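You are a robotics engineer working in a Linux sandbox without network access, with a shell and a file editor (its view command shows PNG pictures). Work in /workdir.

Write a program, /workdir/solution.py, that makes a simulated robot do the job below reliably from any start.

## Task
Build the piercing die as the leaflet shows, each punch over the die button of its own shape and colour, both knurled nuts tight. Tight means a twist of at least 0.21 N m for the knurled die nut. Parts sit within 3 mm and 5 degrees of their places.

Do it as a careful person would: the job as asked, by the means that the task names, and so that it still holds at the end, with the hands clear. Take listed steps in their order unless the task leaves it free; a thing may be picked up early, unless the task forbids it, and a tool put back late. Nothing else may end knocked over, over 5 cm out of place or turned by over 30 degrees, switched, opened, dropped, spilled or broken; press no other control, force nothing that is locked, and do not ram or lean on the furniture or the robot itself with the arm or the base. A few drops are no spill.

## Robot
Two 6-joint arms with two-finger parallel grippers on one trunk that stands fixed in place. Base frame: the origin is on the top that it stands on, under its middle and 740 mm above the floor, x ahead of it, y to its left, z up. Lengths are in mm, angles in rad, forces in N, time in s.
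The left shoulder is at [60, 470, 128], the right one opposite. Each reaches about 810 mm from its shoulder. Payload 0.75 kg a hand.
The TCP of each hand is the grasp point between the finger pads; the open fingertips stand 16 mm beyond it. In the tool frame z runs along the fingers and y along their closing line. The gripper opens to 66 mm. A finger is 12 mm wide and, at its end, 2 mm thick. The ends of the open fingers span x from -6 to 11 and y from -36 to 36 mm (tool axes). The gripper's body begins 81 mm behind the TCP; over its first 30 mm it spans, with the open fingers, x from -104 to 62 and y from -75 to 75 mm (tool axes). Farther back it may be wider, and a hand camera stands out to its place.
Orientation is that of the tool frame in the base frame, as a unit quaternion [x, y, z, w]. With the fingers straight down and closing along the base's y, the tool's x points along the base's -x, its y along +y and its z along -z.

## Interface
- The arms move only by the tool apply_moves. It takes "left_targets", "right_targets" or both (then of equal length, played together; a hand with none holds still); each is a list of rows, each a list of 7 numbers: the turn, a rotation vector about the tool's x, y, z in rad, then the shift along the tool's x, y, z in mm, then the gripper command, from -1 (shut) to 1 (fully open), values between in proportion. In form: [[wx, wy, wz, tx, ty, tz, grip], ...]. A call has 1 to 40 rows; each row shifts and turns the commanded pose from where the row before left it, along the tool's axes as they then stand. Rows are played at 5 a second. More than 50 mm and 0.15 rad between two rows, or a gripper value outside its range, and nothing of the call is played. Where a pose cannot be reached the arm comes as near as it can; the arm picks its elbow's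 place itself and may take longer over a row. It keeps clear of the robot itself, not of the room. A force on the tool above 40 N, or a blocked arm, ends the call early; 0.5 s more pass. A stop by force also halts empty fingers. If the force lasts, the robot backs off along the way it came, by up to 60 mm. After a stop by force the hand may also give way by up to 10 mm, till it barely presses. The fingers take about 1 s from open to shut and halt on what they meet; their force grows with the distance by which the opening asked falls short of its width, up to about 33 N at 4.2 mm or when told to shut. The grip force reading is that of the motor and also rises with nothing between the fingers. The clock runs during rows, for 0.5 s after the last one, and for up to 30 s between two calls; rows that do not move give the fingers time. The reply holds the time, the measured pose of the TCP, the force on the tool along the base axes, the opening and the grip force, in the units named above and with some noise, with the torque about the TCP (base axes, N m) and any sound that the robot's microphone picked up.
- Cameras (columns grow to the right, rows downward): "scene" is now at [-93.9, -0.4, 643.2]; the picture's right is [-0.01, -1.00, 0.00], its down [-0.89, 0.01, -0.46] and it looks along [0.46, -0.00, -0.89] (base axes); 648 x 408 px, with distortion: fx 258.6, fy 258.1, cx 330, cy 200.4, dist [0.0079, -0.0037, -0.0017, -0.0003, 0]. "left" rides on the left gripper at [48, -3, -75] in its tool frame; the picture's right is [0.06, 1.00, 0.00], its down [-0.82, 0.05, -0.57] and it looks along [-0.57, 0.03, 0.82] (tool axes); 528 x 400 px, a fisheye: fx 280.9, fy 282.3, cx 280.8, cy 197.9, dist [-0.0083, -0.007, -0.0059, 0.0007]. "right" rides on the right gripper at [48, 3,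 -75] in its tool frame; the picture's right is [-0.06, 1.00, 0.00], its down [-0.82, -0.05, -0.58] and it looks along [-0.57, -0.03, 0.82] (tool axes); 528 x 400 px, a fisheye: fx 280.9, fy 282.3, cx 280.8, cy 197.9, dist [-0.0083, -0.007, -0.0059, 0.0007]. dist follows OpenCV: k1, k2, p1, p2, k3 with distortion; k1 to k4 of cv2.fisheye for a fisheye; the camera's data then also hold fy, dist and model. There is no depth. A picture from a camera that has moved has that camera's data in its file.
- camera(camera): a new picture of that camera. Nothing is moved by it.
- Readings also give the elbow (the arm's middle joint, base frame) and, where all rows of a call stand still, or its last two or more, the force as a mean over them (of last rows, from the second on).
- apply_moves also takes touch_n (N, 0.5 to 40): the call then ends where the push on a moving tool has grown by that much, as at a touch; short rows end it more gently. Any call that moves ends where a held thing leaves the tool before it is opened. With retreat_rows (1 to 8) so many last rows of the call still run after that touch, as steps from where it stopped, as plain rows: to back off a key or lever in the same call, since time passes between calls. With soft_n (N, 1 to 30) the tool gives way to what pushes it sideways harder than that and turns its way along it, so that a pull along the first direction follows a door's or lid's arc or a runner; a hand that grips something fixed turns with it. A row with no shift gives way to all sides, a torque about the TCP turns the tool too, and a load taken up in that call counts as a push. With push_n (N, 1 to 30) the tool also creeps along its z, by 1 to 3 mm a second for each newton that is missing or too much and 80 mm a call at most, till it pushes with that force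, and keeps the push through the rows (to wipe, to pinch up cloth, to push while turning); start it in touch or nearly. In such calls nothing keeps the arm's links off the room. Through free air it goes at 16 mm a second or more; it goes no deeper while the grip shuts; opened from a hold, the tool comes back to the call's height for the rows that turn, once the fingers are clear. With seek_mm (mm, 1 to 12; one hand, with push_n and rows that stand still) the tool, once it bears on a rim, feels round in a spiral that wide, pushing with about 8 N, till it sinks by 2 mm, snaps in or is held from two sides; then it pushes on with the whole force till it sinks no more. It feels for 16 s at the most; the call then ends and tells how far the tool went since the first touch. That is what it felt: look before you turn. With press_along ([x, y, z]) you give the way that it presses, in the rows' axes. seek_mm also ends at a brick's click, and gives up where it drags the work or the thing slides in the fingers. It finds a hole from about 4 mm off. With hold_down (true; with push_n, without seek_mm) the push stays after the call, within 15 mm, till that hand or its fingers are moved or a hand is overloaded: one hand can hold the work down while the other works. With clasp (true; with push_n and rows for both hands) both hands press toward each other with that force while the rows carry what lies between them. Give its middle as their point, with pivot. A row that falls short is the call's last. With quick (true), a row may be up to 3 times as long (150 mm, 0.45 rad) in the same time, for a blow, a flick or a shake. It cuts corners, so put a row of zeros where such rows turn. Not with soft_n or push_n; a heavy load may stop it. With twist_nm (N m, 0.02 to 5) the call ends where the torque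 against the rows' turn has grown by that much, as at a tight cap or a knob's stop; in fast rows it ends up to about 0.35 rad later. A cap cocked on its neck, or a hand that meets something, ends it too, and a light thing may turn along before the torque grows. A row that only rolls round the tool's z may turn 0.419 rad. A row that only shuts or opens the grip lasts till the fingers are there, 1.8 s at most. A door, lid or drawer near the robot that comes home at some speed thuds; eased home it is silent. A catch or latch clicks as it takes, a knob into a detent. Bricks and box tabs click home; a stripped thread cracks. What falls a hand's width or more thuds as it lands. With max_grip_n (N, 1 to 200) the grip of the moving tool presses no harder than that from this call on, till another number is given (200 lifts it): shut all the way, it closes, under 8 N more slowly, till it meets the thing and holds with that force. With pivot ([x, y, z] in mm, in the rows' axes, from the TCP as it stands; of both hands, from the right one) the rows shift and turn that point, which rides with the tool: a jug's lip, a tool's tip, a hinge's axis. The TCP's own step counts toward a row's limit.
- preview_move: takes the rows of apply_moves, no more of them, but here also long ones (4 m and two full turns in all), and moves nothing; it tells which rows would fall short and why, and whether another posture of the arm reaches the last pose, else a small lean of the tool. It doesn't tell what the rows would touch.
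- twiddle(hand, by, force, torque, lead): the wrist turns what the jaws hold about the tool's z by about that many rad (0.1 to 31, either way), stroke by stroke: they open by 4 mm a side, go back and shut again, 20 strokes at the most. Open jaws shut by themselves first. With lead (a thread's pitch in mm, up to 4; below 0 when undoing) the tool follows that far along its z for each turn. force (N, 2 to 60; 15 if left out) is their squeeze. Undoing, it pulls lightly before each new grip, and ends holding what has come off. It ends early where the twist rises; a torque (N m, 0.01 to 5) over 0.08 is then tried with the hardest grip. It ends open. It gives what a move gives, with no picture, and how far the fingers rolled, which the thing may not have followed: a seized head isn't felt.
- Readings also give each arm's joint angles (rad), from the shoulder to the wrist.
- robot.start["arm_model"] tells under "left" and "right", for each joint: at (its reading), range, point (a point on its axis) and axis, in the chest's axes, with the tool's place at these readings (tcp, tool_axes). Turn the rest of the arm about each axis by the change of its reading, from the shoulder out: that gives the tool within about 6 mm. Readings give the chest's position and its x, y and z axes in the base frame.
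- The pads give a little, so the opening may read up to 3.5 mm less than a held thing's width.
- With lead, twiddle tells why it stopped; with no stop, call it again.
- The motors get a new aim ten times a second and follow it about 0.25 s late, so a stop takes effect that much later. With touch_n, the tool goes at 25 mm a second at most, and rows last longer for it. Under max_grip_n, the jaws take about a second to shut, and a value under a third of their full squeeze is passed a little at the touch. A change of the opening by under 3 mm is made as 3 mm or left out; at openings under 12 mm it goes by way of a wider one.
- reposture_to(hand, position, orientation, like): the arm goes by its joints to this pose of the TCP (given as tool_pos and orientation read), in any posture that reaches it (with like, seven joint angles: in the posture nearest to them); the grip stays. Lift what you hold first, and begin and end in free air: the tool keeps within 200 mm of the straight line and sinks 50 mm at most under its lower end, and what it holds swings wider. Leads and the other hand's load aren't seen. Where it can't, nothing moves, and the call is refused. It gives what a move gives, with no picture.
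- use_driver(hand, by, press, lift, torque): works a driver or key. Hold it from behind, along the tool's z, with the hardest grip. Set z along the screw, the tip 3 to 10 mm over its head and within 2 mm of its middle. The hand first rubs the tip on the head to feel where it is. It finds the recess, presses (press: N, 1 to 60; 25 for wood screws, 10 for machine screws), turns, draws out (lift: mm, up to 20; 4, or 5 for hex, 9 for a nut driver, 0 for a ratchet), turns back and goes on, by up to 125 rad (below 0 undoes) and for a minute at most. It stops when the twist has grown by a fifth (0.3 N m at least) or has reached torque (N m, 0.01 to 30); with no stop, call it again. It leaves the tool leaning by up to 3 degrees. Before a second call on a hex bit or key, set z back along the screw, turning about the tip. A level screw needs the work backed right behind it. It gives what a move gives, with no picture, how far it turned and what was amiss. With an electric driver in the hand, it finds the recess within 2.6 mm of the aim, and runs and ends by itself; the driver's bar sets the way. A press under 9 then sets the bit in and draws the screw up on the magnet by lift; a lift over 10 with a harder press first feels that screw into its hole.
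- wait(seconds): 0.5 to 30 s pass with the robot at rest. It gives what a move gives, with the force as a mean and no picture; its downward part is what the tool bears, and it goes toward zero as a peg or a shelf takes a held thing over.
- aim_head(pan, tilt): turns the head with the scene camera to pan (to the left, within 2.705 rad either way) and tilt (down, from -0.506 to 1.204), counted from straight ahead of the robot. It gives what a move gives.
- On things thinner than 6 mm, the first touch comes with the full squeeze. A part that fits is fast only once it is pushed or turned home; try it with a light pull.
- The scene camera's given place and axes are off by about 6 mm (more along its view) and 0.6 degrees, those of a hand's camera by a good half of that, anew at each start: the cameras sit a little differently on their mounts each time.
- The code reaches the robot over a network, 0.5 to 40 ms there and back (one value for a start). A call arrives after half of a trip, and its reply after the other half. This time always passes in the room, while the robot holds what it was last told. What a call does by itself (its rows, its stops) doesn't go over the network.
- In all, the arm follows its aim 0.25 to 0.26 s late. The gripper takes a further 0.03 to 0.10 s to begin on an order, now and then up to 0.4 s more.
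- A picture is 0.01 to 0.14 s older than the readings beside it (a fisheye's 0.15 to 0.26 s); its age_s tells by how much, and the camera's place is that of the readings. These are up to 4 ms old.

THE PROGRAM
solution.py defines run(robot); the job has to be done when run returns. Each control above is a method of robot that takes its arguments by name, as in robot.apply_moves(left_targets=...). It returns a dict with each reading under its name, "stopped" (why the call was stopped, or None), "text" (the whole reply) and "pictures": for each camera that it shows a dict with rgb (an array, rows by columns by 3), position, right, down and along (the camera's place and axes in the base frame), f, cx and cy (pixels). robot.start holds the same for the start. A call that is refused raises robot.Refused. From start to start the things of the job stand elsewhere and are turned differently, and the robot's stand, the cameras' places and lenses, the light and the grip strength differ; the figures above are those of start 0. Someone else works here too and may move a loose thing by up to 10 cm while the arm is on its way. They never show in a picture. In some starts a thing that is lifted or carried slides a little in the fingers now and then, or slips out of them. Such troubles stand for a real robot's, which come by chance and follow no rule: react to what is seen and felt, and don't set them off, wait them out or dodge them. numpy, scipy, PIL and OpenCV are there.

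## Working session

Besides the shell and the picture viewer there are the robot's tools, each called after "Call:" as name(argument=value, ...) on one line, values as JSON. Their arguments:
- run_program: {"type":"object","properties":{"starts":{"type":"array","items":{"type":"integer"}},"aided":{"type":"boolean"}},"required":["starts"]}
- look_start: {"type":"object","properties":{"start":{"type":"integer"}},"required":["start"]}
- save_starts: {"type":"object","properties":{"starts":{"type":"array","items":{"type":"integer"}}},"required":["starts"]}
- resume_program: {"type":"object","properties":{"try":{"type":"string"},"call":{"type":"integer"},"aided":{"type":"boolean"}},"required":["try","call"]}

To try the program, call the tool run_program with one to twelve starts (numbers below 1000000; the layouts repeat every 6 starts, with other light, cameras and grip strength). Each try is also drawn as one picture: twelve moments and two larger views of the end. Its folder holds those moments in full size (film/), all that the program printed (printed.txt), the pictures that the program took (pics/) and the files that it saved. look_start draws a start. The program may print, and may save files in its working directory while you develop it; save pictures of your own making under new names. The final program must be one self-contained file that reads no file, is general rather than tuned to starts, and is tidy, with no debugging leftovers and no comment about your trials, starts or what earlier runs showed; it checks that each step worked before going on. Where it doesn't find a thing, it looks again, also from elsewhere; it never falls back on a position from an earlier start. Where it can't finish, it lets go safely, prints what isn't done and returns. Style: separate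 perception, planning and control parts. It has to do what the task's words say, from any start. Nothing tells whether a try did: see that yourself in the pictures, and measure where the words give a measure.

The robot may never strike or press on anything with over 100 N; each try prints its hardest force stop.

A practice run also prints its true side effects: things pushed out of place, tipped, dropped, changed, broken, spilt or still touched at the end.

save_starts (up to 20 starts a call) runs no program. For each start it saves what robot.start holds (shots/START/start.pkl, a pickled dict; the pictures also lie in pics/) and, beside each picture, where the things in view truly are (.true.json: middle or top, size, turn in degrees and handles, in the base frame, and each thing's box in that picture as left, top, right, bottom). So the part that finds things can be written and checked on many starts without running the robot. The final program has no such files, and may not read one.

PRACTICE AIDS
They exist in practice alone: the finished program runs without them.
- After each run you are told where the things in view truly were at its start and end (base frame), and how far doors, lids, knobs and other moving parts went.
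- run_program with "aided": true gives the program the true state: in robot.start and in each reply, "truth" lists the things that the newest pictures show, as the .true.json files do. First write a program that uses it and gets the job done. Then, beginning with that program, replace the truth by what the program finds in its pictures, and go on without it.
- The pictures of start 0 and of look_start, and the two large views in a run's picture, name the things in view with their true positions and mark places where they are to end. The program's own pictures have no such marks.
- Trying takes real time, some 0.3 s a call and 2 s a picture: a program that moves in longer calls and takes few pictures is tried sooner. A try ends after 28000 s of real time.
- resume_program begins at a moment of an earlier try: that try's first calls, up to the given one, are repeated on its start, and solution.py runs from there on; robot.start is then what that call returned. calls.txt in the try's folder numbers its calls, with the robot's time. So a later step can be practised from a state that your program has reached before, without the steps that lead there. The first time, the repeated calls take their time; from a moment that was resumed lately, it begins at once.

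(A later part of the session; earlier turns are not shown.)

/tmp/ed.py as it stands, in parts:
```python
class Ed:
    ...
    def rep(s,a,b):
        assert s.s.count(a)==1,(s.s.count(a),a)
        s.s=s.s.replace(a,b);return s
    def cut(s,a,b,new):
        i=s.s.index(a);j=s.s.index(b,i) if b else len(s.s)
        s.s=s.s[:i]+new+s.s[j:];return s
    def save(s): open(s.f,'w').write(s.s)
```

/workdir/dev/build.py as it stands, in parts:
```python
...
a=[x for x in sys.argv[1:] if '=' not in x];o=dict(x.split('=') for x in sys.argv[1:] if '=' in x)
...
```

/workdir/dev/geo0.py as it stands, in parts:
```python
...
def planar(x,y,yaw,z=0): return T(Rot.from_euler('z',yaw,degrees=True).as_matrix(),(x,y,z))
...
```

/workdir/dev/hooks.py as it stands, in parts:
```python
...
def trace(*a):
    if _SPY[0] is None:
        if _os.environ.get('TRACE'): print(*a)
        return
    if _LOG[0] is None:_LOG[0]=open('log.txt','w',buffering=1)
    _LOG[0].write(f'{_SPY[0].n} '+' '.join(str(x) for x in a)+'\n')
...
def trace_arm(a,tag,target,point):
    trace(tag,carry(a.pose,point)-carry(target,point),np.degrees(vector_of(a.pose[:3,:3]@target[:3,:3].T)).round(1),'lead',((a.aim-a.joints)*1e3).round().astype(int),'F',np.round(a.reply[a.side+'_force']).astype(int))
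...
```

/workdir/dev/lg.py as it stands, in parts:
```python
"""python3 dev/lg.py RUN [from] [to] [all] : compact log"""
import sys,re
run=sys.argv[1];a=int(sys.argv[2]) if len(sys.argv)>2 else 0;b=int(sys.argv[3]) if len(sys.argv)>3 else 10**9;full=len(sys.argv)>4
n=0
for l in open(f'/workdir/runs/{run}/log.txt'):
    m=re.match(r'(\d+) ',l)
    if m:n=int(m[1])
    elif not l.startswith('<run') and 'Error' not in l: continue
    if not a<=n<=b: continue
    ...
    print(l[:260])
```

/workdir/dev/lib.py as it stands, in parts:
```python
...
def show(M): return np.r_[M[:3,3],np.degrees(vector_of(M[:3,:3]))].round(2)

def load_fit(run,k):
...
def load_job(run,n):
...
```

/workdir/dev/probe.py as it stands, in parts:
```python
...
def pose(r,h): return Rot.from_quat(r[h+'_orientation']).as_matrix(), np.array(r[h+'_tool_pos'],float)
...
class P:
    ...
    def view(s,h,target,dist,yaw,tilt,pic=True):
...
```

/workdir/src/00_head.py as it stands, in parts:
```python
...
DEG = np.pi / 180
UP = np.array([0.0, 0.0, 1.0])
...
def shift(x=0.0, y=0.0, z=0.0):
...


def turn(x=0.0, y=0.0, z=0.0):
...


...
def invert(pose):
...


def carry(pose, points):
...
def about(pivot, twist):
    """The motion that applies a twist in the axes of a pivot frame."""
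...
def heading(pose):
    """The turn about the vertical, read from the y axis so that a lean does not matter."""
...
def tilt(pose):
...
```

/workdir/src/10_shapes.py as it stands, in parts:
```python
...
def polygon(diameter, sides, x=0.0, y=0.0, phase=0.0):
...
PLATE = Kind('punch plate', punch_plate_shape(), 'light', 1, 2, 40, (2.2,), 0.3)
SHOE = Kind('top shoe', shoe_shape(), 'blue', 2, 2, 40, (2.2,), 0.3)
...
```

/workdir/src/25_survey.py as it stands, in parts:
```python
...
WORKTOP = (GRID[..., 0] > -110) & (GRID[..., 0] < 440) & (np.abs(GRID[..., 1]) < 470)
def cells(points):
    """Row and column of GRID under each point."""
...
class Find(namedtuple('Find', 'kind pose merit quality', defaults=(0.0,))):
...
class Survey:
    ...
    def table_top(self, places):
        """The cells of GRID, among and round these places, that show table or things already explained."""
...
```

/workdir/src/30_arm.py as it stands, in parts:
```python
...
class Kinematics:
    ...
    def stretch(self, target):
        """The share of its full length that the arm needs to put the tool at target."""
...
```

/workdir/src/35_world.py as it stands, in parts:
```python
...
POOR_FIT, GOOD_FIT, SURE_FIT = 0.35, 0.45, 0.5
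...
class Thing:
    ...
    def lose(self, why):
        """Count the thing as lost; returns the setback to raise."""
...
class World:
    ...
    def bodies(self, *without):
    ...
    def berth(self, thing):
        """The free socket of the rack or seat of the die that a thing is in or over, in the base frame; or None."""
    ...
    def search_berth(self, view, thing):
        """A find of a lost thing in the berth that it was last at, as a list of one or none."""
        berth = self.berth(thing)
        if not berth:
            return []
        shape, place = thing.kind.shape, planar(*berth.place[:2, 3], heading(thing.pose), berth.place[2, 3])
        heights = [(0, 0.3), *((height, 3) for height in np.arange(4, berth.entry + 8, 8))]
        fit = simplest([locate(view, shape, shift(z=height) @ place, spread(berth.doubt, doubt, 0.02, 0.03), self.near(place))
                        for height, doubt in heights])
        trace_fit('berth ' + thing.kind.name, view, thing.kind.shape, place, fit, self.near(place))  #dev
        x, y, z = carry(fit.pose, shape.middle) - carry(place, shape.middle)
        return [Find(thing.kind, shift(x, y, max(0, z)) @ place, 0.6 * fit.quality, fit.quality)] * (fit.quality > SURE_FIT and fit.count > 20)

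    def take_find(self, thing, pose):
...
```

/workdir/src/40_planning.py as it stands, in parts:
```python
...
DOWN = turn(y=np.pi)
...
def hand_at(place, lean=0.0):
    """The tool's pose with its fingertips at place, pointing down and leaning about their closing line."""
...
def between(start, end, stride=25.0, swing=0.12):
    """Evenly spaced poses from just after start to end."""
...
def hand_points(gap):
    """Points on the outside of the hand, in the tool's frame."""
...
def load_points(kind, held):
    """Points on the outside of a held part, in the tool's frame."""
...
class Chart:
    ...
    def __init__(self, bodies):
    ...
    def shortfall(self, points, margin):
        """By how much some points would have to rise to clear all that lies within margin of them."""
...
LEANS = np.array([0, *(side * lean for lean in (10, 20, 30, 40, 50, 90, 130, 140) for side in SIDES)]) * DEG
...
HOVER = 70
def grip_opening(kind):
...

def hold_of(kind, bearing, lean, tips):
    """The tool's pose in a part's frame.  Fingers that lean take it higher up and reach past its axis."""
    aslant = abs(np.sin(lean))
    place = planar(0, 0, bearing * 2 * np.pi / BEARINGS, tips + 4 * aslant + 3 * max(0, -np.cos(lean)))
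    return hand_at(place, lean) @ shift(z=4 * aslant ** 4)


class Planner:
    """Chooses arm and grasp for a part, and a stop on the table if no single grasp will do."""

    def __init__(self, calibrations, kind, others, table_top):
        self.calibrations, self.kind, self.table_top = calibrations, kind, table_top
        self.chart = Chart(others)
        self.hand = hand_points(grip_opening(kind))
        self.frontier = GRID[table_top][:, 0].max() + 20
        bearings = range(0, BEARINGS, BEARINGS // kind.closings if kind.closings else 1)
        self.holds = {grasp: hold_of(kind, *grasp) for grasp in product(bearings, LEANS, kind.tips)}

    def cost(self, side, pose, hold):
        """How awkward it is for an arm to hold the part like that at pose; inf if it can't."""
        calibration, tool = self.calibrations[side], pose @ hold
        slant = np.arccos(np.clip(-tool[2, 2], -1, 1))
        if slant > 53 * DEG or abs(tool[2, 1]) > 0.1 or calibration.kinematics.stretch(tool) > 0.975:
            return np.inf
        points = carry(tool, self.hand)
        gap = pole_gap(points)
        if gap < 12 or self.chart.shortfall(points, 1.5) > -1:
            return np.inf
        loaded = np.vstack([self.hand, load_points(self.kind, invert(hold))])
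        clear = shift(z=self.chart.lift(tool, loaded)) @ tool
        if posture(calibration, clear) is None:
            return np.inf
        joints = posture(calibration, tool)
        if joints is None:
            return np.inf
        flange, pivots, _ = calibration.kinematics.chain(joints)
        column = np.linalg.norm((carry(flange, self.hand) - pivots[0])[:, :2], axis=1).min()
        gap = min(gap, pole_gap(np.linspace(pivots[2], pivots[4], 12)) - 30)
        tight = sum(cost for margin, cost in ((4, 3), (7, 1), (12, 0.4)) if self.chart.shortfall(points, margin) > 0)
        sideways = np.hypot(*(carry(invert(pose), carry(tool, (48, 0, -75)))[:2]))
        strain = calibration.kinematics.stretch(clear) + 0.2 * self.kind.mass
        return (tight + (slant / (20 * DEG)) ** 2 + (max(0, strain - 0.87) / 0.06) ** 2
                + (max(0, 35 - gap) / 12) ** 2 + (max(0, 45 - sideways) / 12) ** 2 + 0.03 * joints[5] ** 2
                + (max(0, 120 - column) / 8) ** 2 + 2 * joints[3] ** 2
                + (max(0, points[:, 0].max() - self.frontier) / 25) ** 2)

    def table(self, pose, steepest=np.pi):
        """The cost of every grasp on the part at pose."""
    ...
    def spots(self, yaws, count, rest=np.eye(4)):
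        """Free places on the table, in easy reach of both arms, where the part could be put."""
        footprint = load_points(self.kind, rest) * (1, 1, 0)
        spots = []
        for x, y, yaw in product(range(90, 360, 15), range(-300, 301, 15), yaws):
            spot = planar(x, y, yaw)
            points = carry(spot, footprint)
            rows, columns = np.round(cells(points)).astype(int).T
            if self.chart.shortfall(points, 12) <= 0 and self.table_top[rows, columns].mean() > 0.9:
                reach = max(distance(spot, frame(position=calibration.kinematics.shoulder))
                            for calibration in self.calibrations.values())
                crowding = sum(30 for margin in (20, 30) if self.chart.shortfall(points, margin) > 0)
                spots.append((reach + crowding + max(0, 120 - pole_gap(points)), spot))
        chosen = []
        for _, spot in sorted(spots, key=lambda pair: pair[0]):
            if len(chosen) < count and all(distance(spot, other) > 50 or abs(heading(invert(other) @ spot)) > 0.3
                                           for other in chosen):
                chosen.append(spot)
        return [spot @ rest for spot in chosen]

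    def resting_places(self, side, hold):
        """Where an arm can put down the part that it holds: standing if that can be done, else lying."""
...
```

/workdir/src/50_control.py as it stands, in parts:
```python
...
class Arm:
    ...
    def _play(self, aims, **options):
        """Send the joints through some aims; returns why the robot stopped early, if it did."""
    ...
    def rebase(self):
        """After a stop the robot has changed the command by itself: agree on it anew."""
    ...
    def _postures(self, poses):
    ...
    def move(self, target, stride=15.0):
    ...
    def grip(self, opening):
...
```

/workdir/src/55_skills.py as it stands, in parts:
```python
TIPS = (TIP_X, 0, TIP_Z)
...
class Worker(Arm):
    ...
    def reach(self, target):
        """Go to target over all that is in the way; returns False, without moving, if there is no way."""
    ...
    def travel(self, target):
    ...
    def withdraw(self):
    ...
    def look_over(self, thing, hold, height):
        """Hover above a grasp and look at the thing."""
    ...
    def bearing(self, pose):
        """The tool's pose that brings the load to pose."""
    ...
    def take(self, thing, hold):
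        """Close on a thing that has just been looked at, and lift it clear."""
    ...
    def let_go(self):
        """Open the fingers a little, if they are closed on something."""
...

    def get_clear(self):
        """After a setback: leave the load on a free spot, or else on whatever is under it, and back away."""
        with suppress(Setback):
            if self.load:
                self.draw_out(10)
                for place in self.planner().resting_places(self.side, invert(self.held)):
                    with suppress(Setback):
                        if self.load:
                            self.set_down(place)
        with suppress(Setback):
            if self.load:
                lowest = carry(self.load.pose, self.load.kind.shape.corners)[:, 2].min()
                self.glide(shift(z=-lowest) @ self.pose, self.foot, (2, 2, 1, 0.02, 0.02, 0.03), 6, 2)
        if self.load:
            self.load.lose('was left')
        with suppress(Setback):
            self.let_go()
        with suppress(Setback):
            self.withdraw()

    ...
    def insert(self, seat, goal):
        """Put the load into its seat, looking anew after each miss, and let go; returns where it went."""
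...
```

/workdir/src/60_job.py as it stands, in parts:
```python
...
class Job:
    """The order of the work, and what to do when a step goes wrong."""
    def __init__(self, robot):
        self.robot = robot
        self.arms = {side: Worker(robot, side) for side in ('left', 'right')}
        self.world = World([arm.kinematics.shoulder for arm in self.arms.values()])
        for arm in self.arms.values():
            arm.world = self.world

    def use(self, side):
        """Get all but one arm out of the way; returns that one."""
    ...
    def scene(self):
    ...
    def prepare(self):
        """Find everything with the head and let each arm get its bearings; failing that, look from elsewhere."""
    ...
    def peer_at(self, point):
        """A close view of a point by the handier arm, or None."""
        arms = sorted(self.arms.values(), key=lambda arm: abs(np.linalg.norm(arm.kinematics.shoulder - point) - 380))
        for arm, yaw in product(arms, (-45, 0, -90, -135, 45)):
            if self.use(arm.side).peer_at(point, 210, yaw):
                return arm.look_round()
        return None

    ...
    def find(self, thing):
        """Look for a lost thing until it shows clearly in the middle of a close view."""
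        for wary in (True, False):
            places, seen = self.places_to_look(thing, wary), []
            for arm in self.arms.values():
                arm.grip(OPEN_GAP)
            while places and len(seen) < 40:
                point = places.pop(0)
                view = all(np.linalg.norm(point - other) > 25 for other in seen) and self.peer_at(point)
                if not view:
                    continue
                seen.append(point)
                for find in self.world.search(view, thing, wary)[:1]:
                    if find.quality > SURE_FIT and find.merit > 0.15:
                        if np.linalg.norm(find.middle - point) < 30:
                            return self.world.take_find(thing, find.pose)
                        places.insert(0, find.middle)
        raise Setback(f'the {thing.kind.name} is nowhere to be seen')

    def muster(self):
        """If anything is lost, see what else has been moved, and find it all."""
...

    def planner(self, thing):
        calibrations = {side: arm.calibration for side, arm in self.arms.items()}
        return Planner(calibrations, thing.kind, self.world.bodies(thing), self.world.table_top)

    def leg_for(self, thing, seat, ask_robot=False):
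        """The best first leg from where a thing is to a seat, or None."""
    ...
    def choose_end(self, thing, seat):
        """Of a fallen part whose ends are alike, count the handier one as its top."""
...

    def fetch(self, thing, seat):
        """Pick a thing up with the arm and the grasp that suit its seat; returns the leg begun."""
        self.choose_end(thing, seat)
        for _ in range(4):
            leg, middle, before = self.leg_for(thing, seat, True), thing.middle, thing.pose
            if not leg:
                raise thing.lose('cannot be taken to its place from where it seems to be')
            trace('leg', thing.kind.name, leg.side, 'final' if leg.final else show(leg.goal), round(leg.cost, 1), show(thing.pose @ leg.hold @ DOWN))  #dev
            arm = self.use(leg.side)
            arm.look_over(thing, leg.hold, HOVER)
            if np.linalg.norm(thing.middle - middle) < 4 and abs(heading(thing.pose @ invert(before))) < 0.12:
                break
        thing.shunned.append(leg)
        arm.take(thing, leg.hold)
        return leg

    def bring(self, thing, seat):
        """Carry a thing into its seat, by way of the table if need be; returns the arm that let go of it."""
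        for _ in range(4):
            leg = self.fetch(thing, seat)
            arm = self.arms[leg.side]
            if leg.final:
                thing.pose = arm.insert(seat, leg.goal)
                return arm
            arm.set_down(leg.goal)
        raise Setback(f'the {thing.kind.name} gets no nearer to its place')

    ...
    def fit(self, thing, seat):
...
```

View /workdir/pics/m.png

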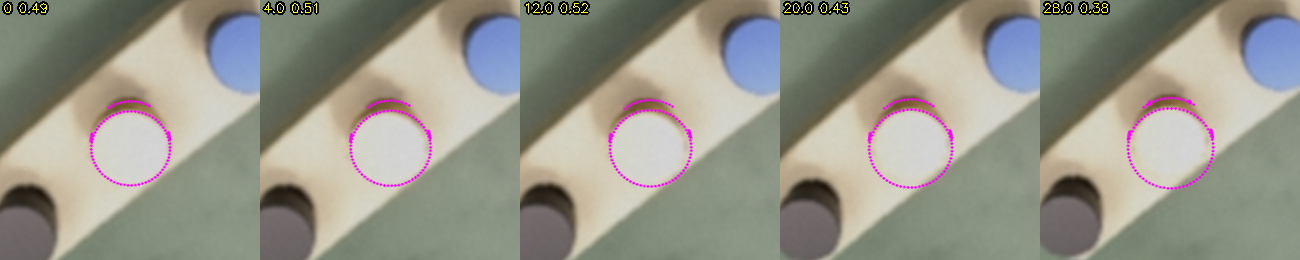

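```bash
cd /workdir && python3 - <<'E'
import sys;sys.path.insert(0,'dev')
from ed import Ed
e=Ed('35_world.py')
e.rep('''        return [Find(thing.kind, shift(x, y, max(0, z)) @ place, 0.6 * fit.quality, fit.quality)] * (fit.quality > SURE_FIT and fit.count > 20)
''','''        find = Find(thing.kind, shift(x, y, max(0, z)) @ place, 0.6 * fit.quality, fit.quality + SURE_FIT - GOOD_FIT)
        return [find] if fit.quality > GOOD_FIT and fit.count > 20 else []
''')
e.save()

e=Ed('40_planning.py')
e.rep('''    def cost(self, side, pose, hold):''','''    def is_free(self, points, margin):
        """Whether some points are over the table's top, with nothing within margin of them."""
        rows, columns = np.clip(np.round(cells(points)).astype(int), 0, np.subtract(WORKTOP.shape, 1)).T
        return self.chart.shortfall(points * (1, 1, 0), margin) <= 0 and self.table_top[rows, columns].mean() > 0.9

    def cost(self, side, pose, hold):''')
e.rep('''            rows, columns = np.round(cells(points)).astype(int).T
            if self.chart.shortfall(points, 12) <= 0 and self.table_top[rows, columns].mean() > 0.9:
''','''            if self.is_free(points, 12):
''')
e.s+='''
    def way_out(self, pose):
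        """The shift over the table that brings a boxed-in part most into the open."""
        points = load_points(self.kind, pose)

        def merit(way):
            unhindered = all(self.chart.shortfall(points + share * way + 3 * UP, 0) <= 0 for share in (0.3, 0.5, 0.75, 1))
            room = sum(self.is_free(points + way, margin) for margin in (4, 8, 12, 20, 30, 40))
            inward = -np.linalg.norm(points.mean(0) + way - (200, 0, 0))
            return 10 * unhindered + room + (inward - np.linalg.norm(way)) / 60

        return max((np.r_[way, 0] for length in (25, 45, 70, 100) for way in polygon(2 * length, 24)), key=merit)

    def touches(self, pose):
        """Arms, each with a hold that rests both fingertips on top of the part; the best first."""
        corners, middle = carry(pose, self.kind.shape.corners), carry(pose, self.kind.shape.middle)
        along = np.diff(carry(pose, self.kind.shape.core), axis=0)[0]
        place = planar(*middle[:2], np.arctan2(-along[0], along[1]), 12 if self.kind.long else corners[:, 2].max())
        holds = [invert(pose) @ hand_at(place @ turn(z=half), lean) for half, lean in product((0, np.pi), LEANS[:7])]
        costs = [(self.cost(side, pose, hold), side, hold) for side, hold in product(self.calibrations, holds)]
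        return [(side, hold) for cost, side, hold in sorted(costs, key=lambda option: option[0]) if np.isfinite(cost)]
'''
e.rep('''    def __init__(self, calibrations, kind, others, table_top):''','''    def __init__(self, calibrations, kind, others, table_top, opening=None):''')
e.rep('''        self.hand = hand_points(grip_opening(kind))''','''        self.hand = hand_points(opening or grip_opening(kind))''')
e.rep('''def hold_of(kind''','''def touch_opening(kind):
    return 30 if kind.long else 17


def hold_of(kind''')
e.save()

e=Ed('55_skills.py')
e.rep('''    def get_clear(self):''','''    def drag(self, thing, hold, way):
        """Bear on top of a thing with both fingertips and slide it over the table."""
        self.look_over(thing, hold, HOVER)
        self.grip(touch_opening(thing.kind))
        self.move(shift(z=3) @ thing.pose @ hold, 6)
        postures = self._postures(between(self.pose, shift(*way) @ self.pose, 4))
        self._play([self.aim] * 12 + [self.aim + joints - self.joints for joints in postures], push_n=6)
        self.rebase()
        self.withdraw()

    def get_clear(self):''')
e.save()

e=Ed('60_job.py')
e.rep('''        for arm in self.arms.values():
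            arm.world = self.world
''','''        self.look_yaws = [-45, 0, -90, -135, 45]
        for arm in self.arms.values():
            arm.world = self.world
''')
e.rep("product(arms, (-45, 0, -90, -135, 45))","product(arms, self.look_yaws)")
e.rep('''        """Look for a lost thing until it shows clearly in the middle of a close view."""''',
'''        """Look for a lost thing until it shows clearly in the middle of a close view; each round looks from another side."""''')
e.rep('''                        places.insert(0, find.middle)
''','''                        places.insert(0, find.middle)
            self.look_yaws.append(self.look_yaws.pop(0))
''')
e.rep('''    def planner(self, thing):
        calibrations = {side: arm.calibration for side, arm in self.arms.items()}
        return Planner(calibrations, thing.kind, self.world.bodies(thing), self.world.table_top)
''','''    def planner(self, thing, opening=None):
        calibrations = {side: arm.calibration for side, arm in self.arms.items()}
        return Planner(calibrations, thing.kind, self.world.bodies(thing), self.world.table_top, opening)
''')
e.cut('''    def fetch(self, thing, seat):''','''    def bring(''','''    def make_room(self, thing):
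        """Slide a thing that the fingers can't get round into the open."""
        planner = self.planner(thing, touch_opening(thing.kind))
        for side, hold in planner.touches(thing.pose)[:6]:
            if self.use(side).reach(shift(z=HOVER) @ thing.pose @ hold):
                trace('DRAG', thing.kind.name, side, planner.way_out(thing.pose), show(thing.pose @ hold @ DOWN))  #dev
                return self.arms[side].drag(thing, hold, planner.way_out(thing.pose))

    def fetch(self, thing, seat):
        """Pick a thing up with the arm and the grasp that suit its seat; returns the leg begun."""
        self.choose_end(thing, seat)
        for _ in range(4):
            leg, middle, before = self.leg_for(thing, seat, True), thing.middle, thing.pose
            if not leg:
                if not self.world.berth(thing):
                    self.make_room(thing)
                raise thing.lose('cannot be taken to its place from where it lay')
            trace('leg', thing.kind.name, leg.side, 'final' if leg.final else show(leg.goal), round(leg.cost, 1), show(thing.pose @ leg.hold @ DOWN))  #dev
            arm = self.use(leg.side)
            thing.shunned.append(leg)
            arm.look_over(thing, leg.hold, HOVER)
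            if np.linalg.norm(thing.middle - middle) < 4 and abs(heading(thing.pose @ invert(before))) < 0.12:
                break
            thing.shunned.pop()
        arm.take(thing, leg.hold)
        return leg

''')
e.save()
E
cat dev/build.py dev/x_dropall.py; cat > /tmp/v.py <<'E'
import sys;sys.path.insert(0,'/workdir/dev')
from lib import *
import glob
job=load_job('026_start22',1464);W=job.world
t=[t for t in W.things if t.kind is SHOE][0];t.pose=planar(238,4.5,90*DEG);t.lost=False
p=job.planner(t,30);t0=time.time();print(p.way_out(t.pose),[(s,show(t.pose@h@DOWN)) for s,h in p.touches(t.pose)[:3]],time.time()-t0)
# swung plate
job=load_job('026_start19',843);W=job.world;d=load_fit('026_start19',142);a=job.arms['left'];t=[t for t in W.things if t.kind is PLATE][0]
a.load=t;a.held=invert(d['screens'][0][1])@d['fit'];t.pose=d['fit'];print([show(x) for x in a.planner().resting_places('left',invert(a.held))])
E
python3 /tmp/v.py
```

```text
"""python3 dev/build.py final | dev [RUN CALL] [stop=NAME] [extra=FILE]"""
import sys,glob
a=[x for x in sys.argv[1:] if '=' not in x];o=dict(x.split('=') for x in sys.argv[1:] if '=' in x)
src='\n\n\n'.join(open(f).read().strip('\n') for f in sorted(glob.glob('/workdir/src/*.py')))+'\n'
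if a[0]=='final': src=''.join(l for l in src.splitlines(True) if not l.rstrip().endswith('#dev'))
else:
    src+=open('/workdir/dev/hooks.py').read()+f"\nRESUME={repr(f'/workdir/runs/{a[1]}/ck_{a[2]}.pkl') if len(a)>1 else None}\nSTOP_AT={o.get('stop')!r}\n"
    if 'extra' in o: src+=open(o['extra']).read()
compile(src,'s','exec');open(o.get('out','/workdir/solution.py'),'w').write(src)
_RNG=np.random.default_rng(int.from_bytes(_os.urandom(2),'big'))
_follow=Arm.follow;_ARM=[False]
def _follow2(self,poses):
    t=self.load
    if _ARM[0] and t:
        _ARM[0]=False;k=int(_RNG.integers(3,9))
        _follow(self,poses[:k])
        trace('SABOTAGE',t.kind.name,k,show(t.pose))
        self.robot.apply_moves(**{self.side+'_targets':[[0,0,0,0,0,0,min(1,2*(self.gap+6)/66-1)]]*3})
        self._play([self.aim]*3)
    _follow(self,poses)
Arm.follow=_follow2
def _key(kind): return {'pillar':'die pillar','spring':'pillar spring','nut':'nut','stripper':'stripper','punch plate':'punch plate','top shoe':'shoe'}.get(kind.name) or kind.name.replace(' b',' die b').replace(' p',' piercing p')
def _run(robot):
    job=Job(robot);job.prepare();W=job.world
    order=[t for t in W.things if t.kind.name not in ('punch plate','top shoe')]
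    order.sort(key=lambda t:(not t.kind.tall,t.kind.long))
    for t in order:
        seat=next(s for s in _SEATS if s.kind is t.kind)
        try:
            if t.lost: job.find(t)
            leg=job.fetch(t,seat);a=job.arms[leg.side];_ARM[0]=True
            a.travel(a.bearing(shift(z=seat.entry+22)@leg.goal))
        except Setback as s:
            trace('SETBACK',s);_ARM[0]=False;job.get_clear()
        if not t.lost: continue
        job.scene()
        trace('TRUE',[(x['centre'],x['yaw'],x['tilt']) for x in _SPY[0].truth or () if _key(t.kind) in x['name']],'die',show(W.die))
        checkpoint(job,'find '+t.kind.name)
        _g=SEARCH_GRID;globals()['SEARCH_GRID']=_g[:0]
        try:
            job.find(t);trace('FOUND',t.kind.name,t.middle.round(),round(tilt(t.pose)/DEG),round(np.degrees(np.arctan2(t.pose[1,2],t.pose[0,2]))))
        except Setback as s: trace('NOTFOUND',s);t.pose=shift(900,0,0);t.lost=False
        checkpoint(job,'found '+t.kind.name)
[ 38.97 -22.5    0.  ] [('left', array([237.43,   4.5 ,  28.35,  15.69,  -0.  , 179.32])), ('right', array([237.43,   4.5 ,  28.35,  15.69,  -0.  , 179.32])), ('left', array([241.4,   4.5,  28. ,  -0. ,  -0. ,   0. ]))] 0.12768340110778809
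[array([180., 270.,   0.,   0.,   0., 120.]), array([255., 300.,   0.,   0.,   0., 150.]), array([240., 150.,   0.,   0.,   0., 120.])]
```

```bash
cd /workdir && cat > dev/x_drag.py <<'E'
def _key(kind): return {'pillar':'die pillar','spring':'pillar spring','nut':'nut','stripper':'stripper','punch plate':'punch plate','top shoe':'shoe'}.get(kind.name) or kind.name.replace(' b',' die b').replace(' p',' piercing p')
def _true(job,t):
    job.scene();trace('TRUE',t.kind.name,[(x['centre'],x['yaw'],x['tilt']) for x in _SPY[0].truth or () if _key(t.kind) in x['name']])
def _run(robot):
    job=Job(robot);job.prepare();W=job.world
    def thing(n): return next(t for t in W.things if t.kind.name==n)
    def seat(t): return next(s for s in _SEATS if s.kind is t.kind)
    t=thing('top shoe');_c=Planner.cost
    def _cost(self,side,pose,hold): return _c(self,side,pose,hold)+20*(tilt(hold@DOWN)>0.2)
    Planner.cost=_cost
    try:
        leg=job.fetch(t,seat(t));a=job.arms[leg.side];Planner.cost=_c
        above=shift(45,0,46)@leg.goal
        a.travel(a.bearing(above))
        for d in ((0,0,3),(0,0,-3),(0,-5,3),(0,5,0),(0,-30,10),(0,0,0),(0,-60,20),(0,0,0)):
            a.move(a.bearing(shift(*d)@above));trace_arm(a,f'free {a.kinematics.stretch(a.pose):.2f}',a.bearing(shift(*d)@above),a.foot)
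        a.travel(a.bearing(shift(74,0,-65)@leg.goal))
    except Setback as s: trace('SETBACK',s)
    Planner.cost=_c
    a.let_go();a.withdraw();t.lose('x')
    for _ in range(3):
        try:
            _true(job,t);job.muster();leg=job.fetch(t,seat(t));trace('FETCHED');job.get_clear();break
        except Setback as s: trace('SETBACK',s);job.get_clear()
    for n,drop in (('stripper',0),('cross button',0),('pillar',1),('diamond punch',1),('spring',1)):
        t=thing(n)
        try:
            if drop:
                leg=job.fetch(t,seat(t));a=job.arms[leg.side];place=a.planner().resting_places(a.side,invert(a.held))[0]
                a.travel(a.bearing(shift(z=25)@place));a.move(about(a.pose@shift(*TIPS),(0,0,0,0,.45,0))@a.pose);a.let_go();a.withdraw();t.lose('x');job.muster()
            _true(job,t);job.make_room(t);_true(job,t);t.lose('x');job.muster()
        except Setback as s: trace('SETBACK',s);job.get_clear()
E
python3 dev/build.py dev extra=dev/x_drag.py
```

```text
(no output)
```

Call:
run_program(starts=[22,21], aided=true)

```text
start 22: the program ran to its end; ended at 3341 s after 1669 calls; force stops 5, the hardest at 40 N; side effects: none; picture: runs/027_start22/film.png
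truly, at the start (base frame, mm): die pillar middle [230.0, 405.0, 56.0], turned -90.0 degrees; die pillar middle [230.0, 367.0, 56.0], turned -90.0 degrees; round die button middle [176.0, 248.0, 10.0], turned -72.0 degrees; diamond die button middle [164.0, 198.0, 10.0], turned -67.0 degrees; cross die button middle [145.0, 313.0, 10.0], turned -93.0 degrees; bronze stripper middle [29.0, 299.0, 5.0], turned -118.0 degrees; pillar spring middle [51.0, 151.0, 23.0], turned -59.0 degrees; pillar spring middle [-8.0, 120.0, 23.0], turned -60.0 degrees; punch plate middle [113.0, -222.0, 23.0], turned -80.0 degrees; round piercing punch middle [230.0, 285.0, 30.0], turned -90.0 degrees; diamond piercing punch middle [230.0, 243.0, 30.0], turned -90.0 degrees; cross piercing punch middle [230.0, 327.0, 30.0], turned -90.0 degrees; top shoe middle [229.0, -262.0, 17.0], turned -80.0 degrees; knurled die nut middle [-7.0, -90.0, 10.0], turned 103.0 degrees; knurled die nut middle [-26.0, -172.0, 10.0], turned 68.0 degrees; screw carton middle [545.0, 510.0, 30.0], turned -85.0 degrees
truly, at the end (base frame, mm): die pillar middle [230.0, 405.0, 56.0], turned -90.0 degrees; die pillar middle [86.0, 151.0, 8.0], turned 179.0 degrees; round die button middle [176.0, 248.0, 10.0], turned -72.0 degrees; diamond die button middle [167.0, 198.0, 10.0], turned -68.0 degrees; cross die button middle [127.0, 304.0, 10.0], turned -93.0 degrees; bronze stripper middle [25.0, 283.0, 5.0], turned -119.0 degrees; pillar spring middle [51.0, 151.0, 23.0], turned -59.0 degrees; pillar spring middle [83.0, 270.0, 23.0], turned 94.0 degrees; punch plate middle [113.0, -222.0, 23.0], turned -80.0 degrees; round piercing punch middle [230.0, 285.0, 30.0], turned -90.0 degrees; diamond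 piercing punch middle [145.0, 203.0, 9.0], turned -170.0 degrees; cross piercing punch middle [230.0, 327.0, 30.0], turned -90.0 degrees; top shoe middle [259.0, 41.0, 15.0], turned -91.0 degrees; knurled die nut middle [-7.0, -90.0, 10.0], turned 103.0 degrees; knurled die nut middle [-26.0, -172.0, 10.0], turned 68.0 degrees; leaflet middle [461.0, 158.0, 133.0], turned -100.0 degrees
END 1669 2880s

start 21: the program ran to its end; ended at 972 s after 567 calls; force stops 1, the hardest at 40 N; side effects: none; picture: runs/027_start21/film.png
truly, at the start (base frame, mm): die pillar middle [230.0, 355.0, 56.0], turned -90.0 degrees; die pillar middle [230.0, 317.0, 56.0], turned -90.0 degrees; round die button middle [58.0, 159.0, 10.0], turned -92.0 degrees; diamond die button middle [170.0, 209.0, 10.0], turned -110.0 degrees; cross die button middle [183.0, 268.0, 10.0], turned -85.0 degrees; bronze stripper middle [-21.0, 260.0, 5.0], turned -89.0 degrees; pillar spring middle [104.0, 166.0, 23.0], turned -75.0 degrees; pillar spring middle [71.0, 78.0, 23.0], turned -91.0 degrees; punch plate middle [147.0, -282.0, 23.0], turned -89.0 degrees; round piercing punch middle [230.0, 235.0, 30.0], turned -90.0 degrees; diamond piercing punch middle [230.0, 193.0, 30.0], turned -90.0 degrees; cross piercing punch middle [230.0, 277.0, 30.0], turned -90.0 degrees; top shoe middle [277.0, -211.0, 17.0], turned -76.0 degrees; knurled die nut middle [45.0, -101.0, 10.0], turned 76.0 degrees; knurled die nut middle [62.0, -266.0, 10.0], turned 110.0 degrees; screw carton middle [545.0, 460.0, 30.0], turned -85.0 degrees
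truly, at the end (base frame, mm): die pillar middle [230.0, 355.0, 56.0], turned -90.0 degrees; die pillar middle [144.0, 248.0, 8.0], turned -22.0 degrees; round die button middle [58.0, 159.0, 10.0], turned -92.0 degrees; diamond die button middle [170.0, 207.0, 10.0], turned -110.0 degrees; cross die button middle [133.0, 275.0, 10.0], turned -111.0 degrees; bronze stripper middle [-17.0, 246.0, 5.0], turned -89.0 degrees; pillar spring middle [104.0, 166.0, 23.0], turned -75.0 degrees; pillar spring middle [77.0, 238.0, 23.0], turned -176.0 degrees; punch plate middle [147.0, -282.0, 23.0], turned -89.0 degrees; round piercing punch middle [229.0, 235.0, 30.0], turned -92.0 degrees; diamond piercing punch middle [179.0, 152.0, 9.0], turned -121.0 degrees; cross piercing punch middle [230.0, 277.0, 30.0], turned -90.0 degrees; top shoe middle [281.0, 55.0, 17.0], turned -60.0 degrees; knurled die nut middle [45.0, -101.0, 10.0], turned 76.0 degrees; knurled die nut middle [62.0, -266.0, 10.0], turned 110.0 degrees
END 567 931s
```

```bash
cd /workdir && ls runs | tail -5 && python3 dev/lg.py 027_start21 | grep -E "free |lost aim|DRAG|TRUE|SETBACK|FETCHED" | cut -c1-220 | head -70
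```

```text
026_start21
026_start22
026_start23
027_start21
027_start22
86 free 0.85 [-0.5 0.95 -1.37] [0 0.1 0.4] lead [-3 -65 -11 18 1 -2] F [7 16 -9] 
87 free 0.85 [-0.99 -0.49 1.44] [-0.2 0.1 0.3] lead [-5 -62 4 18 -12 0] F [7 22 -5] 
88 free 0.84 [-2.06 -1.5 -2.96] [-0.4 0.2 0] lead [-7 -62 -6 18 0 -6] F [8 23 -6] 
89 free 0.86 [0.29 0.06 -0.04] [-0.1 0.2 0] lead [-1 -18 -10 17 -6 -3] F [-7 -20 -13] 
90 free 0.82 [-1.2 1.89 -2.19] [0 0.3 0.4] lead [-6 -66 3 16 -10 -4] F [8 22 -4] 
91 free 0.85 [-1.03 -0.45 -0.54] [0.3 0.3 -0.1] lead [0 -14 -21 12 5 -2] F [-6 -20 -12] 
92 free 0.78 [-0.85 0.33 -0.84] [0.2 0.1 0.1] lead [-6 -54 -5 17 7 -3] F [6 20 -6] 
93 free 0.85 [0.49 -0.38 0.6] [-0.2 0.1 0.1] lead [1 -18 -11 16 -5 1] F [-6 -20 -12] 
102 TRUE top shoe [([234.0, -1.0, 17.0], -89.0, 0)] 
110 DRAG top shoe left [38.97 -22.5 0] [238.8 4 28.3 0.1 -10 1.4] 
119 SETBACK the top shoe cannot be taken to its place from where it lay 
125 TRUE top shoe [([241.0, -7.0, 17.0], -90.0, 0)] 
133 DRAG top shoe right [31.82 -31.82 0] [246.1 -1.6 28.3 0.1 -10 0.7] 
142 SETBACK the top shoe cannot be taken to its place from where it lay 
148 TRUE top shoe [([254.0, -25.0, 17.0], -88.0, 0)] 
175 FETCHED 
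195 TRUE stripper [([-21.0, 260.0, 5.0], -89.0, 0)] 
197 DRAG stripper left [6.47 -24.15 0] [-24.9 268.5 28 0 0 -178.6] 
209 TRUE stripper [([-17.0, 246.0, 5.0], -89.0, 0)] 
218 TRUE cross button [([183.0, 268.0, 10.0], -85.0, 0)] 
220 DRAG cross button left [-43.47 11.65 0] [188.2 279.2 35.3 -3.5 -9.6 -39.5] 
232 TRUE cross button [([147.0, 272.0, 10.0], -85.0, 0)] 
390 TRUE pillar [([230.0, 355.0, 56.0], -90.0, 0), ([144.0, 248.0, 8.0], -22.0, 90)] 
393 DRAG pillar right [-96.59 -25.88 0] [397.4 -104.7 28.1 45.6 1.6 -170.2] 
399 lost aim ['stops so far: 1, the hardest at 40 N', 'stopped in row 37 (right hand): the force on the tool passed its limit at 40 N (the readings are from after the stop); the commanded pose is now the measured one'] 
407 TRUE pillar [([230.0, 355.0, 56.0], -90.0, 0), ([144.0, 248.0, 8.0], -22.0, 90)] 
493 TRUE diamond punch [([179.0, 153.0, 9.0], -121.0, 82)] 
495 DRAG diamond punch left [-24.15 -6.47 0] [180.2 154.9 39.1 0 0 -128.2] 
507 TRUE diamond punch [([179.0, 152.0, 9.0], -121.0, 82)] 
547 TRUE spring [([104.0, 166.0, 23.0], -75.0, 0), ([81.0, 256.0, 23.0], -179.0, 0)] 
549 DRAG spring left [-6.47 -24.15 0] [82.1 256.5 59.3 0 0 -113.1] 
561 TRUE spring [([104.0, 166.0, 23.0], -75.0, 0), ([77.0, 238.0, 23.0], -176.0, 0)] 
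```

```bash
cd /workdir && cat dev/x_drag.py && wc -l src/*
```

```text
def _key(kind): return {'pillar':'die pillar','spring':'pillar spring','nut':'nut','stripper':'stripper','punch plate':'punch plate','top shoe':'shoe'}.get(kind.name) or kind.name.replace(' b',' die b').replace(' p',' piercing p')
def _true(job,t):
    job.scene();trace('TRUE',t.kind.name,[(x['centre'],x['yaw'],x['tilt']) for x in _SPY[0].truth or () if _key(t.kind) in x['name']])
def _run(robot):
    job=Job(robot);job.prepare();W=job.world
    def thing(n): return next(t for t in W.things if t.kind.name==n)
    def seat(t): return next(s for s in _SEATS if s.kind is t.kind)
    t=thing('top shoe');_c=Planner.cost
    def _cost(self,side,pose,hold): return _c(self,side,pose,hold)+20*(tilt(hold@DOWN)>0.2)
    Planner.cost=_cost
    try:
        leg=job.fetch(t,seat(t));a=job.arms[leg.side];Planner.cost=_c
        above=shift(45,0,46)@leg.goal
        a.travel(a.bearing(above))
        for d in ((0,0,3),(0,0,-3),(0,-5,3),(0,5,0),(0,-30,10),(0,0,0),(0,-60,20),(0,0,0)):
            a.move(a.bearing(shift(*d)@above));trace_arm(a,f'free {a.kinematics.stretch(a.pose):.2f}',a.bearing(shift(*d)@above),a.foot)
        a.travel(a.bearing(shift(74,0,-65)@leg.goal))
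    except Setback as s: trace('SETBACK',s)
    Planner.cost=_c
    a.let_go();a.withdraw();t.lose('x')
    for _ in range(3):
        try:
            _true(job,t);job.muster();leg=job.fetch(t,seat(t));trace('FETCHED');job.get_clear();break
        except Setback as s: trace('SETBACK',s);job.get_clear()
    for n,drop in (('stripper',0),('cross button',0),('pillar',1),('diamond punch',1),('spring',1)):
        t=thing(n)
        try:
            if drop:
                leg=job.fetch(t,seat(t));a=job.arms[leg.side];place=a.planner().resting_places(a.side,invert(a.held))[0]
                a.travel(a.bearing(shift(z=25)@place));a.move(about(a.pose@shift(*TIPS),(0,0,0,0,.45,0))@a.pose);a.let_go();a.withdraw();t.lose('x');job.muster()
            _true(job,t);job.make_room(t);_true(job,t);t.lose('x');job.muster()
        except Setback as s: trace('SETBACK',s);job.get_clear()
   129 src/00_head.py
   345 src/10_shapes.py
   234 src/20_perception.py
   212 src/25_survey.py
   213 src/30_arm.py
   261 src/35_world.py
   327 src/40_planning.py
   301 src/50_control.py
   395 src/55_skills.py
   244 src/60_job.py
  2661 total
```

```bash
cd /workdir && python3 dev/lg.py 027_start22 | grep -E "free |lost aim|DRAG|TRUE|SETBACK|FETCHED" | cut -c1-220 | head -70; ls runs/027_start22
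```

```text
86 free 0.91 [-1.32 1.73 1.73] [0.1 0 0.4] lead [-8 -71 -6 21 -1 -5] F [10 32 -2] 
87 free 0.91 [0.05 -1.51 -0.97] [-0.2 -0.1 0.2] lead [-6 -66 -12 17 0 -5] F [10 31 -3] 
88 free 0.91 [-1.1 0.25 1.55] [0 -0.1 0.2] lead [-8 -68 -7 23 3 -5] F [5 17 -10] 
89 free 0.92 [0.35 -0.19 -0.11] [-0.1 0.2 0.2] lead [0 -14 -19 19 1 -2] F [-8 -27 -14] 
90 lost aim ['stops so far: 1, the hardest at 40 N', 'stopped in row 3 (right hand): the force on the tool passed its limit at 40 N (the readings are from after the stop); the commanded pose is now the measured one'] 
92 lost aim ['stops so far: 2, the hardest at 40 N', 'stopped in row 4 (right hand): the force on the tool passed its limit at 40 N (the readings are from after the stop); the commanded pose is now the measured one'] 
94 lost aim ['stops so far: 3, the hardest at 40 N', 'stopped in row 5 (right hand): the force on the tool passed its limit at 40 N (the readings are from after the stop); the commanded pose is now the measured one'] 
96 lost aim ['stops so far: 4, the hardest at 40 N', 'stopped in row 4 (right hand): the force on the tool passed its limit at 40 N (the readings are from after the stop); the commanded pose is now the measured one'] 
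98 lost aim ['stops so far: 5, the hardest at 40 N', 'stopped in row 5 (right hand): the force on the tool passed its limit at 40 N (the readings are from after the stop); the commanded pose is now the measured one'] 
99 SETBACK the right arm was stopped: stopped in row 5 (right hand): the force on the tool passed its limit at 40 N (the readings are from after the stop); the commanded pose is now the measured one 
106 TRUE top shoe [([259.0, 41.0, 15.0], -91.0, 118)] 
276 SETBACK the top shoe is nowhere to be seen 
282 TRUE top shoe [([259.0, 41.0, 15.0], -91.0, 118)] 
451 SETBACK the top shoe is nowhere to be seen 
457 TRUE top shoe [([259.0, 41.0, 15.0], -91.0, 118)] 
626 SETBACK the top shoe is nowhere to be seen 
632 TRUE stripper [([29.0, 299.0, 5.0], -118.0, 0)] 
634 DRAG stripper left [-11.65 -43.47 0] [34.2 297.7 27.6 39.7 -9.7 148] 
647 TRUE stripper [([25.0, 283.0, 5.0], -119.0, 0)] 
824 SETBACK the top shoe is nowhere to be seen 
830 TRUE cross button [([145.0, 313.0, 10.0], -93.0, 0)] 
832 DRAG cross button left [-21.65 -12.5 0] [150 313.5 35 0 0 -48.4] 
844 TRUE cross button [([127.0, 304.0, 10.0], -93.0, 0)] 
1020 SETBACK the top shoe is nowhere to be seen 
1238 SETBACK the top shoe is nowhere to be seen 
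1456 SETBACK the top shoe is nowhere to be seen 
1666 SETBACK the top shoe is nowhere to be seen 
calls.txt
dbg
film
film.png
log.txt
pics
printed.txt
solution.py
```

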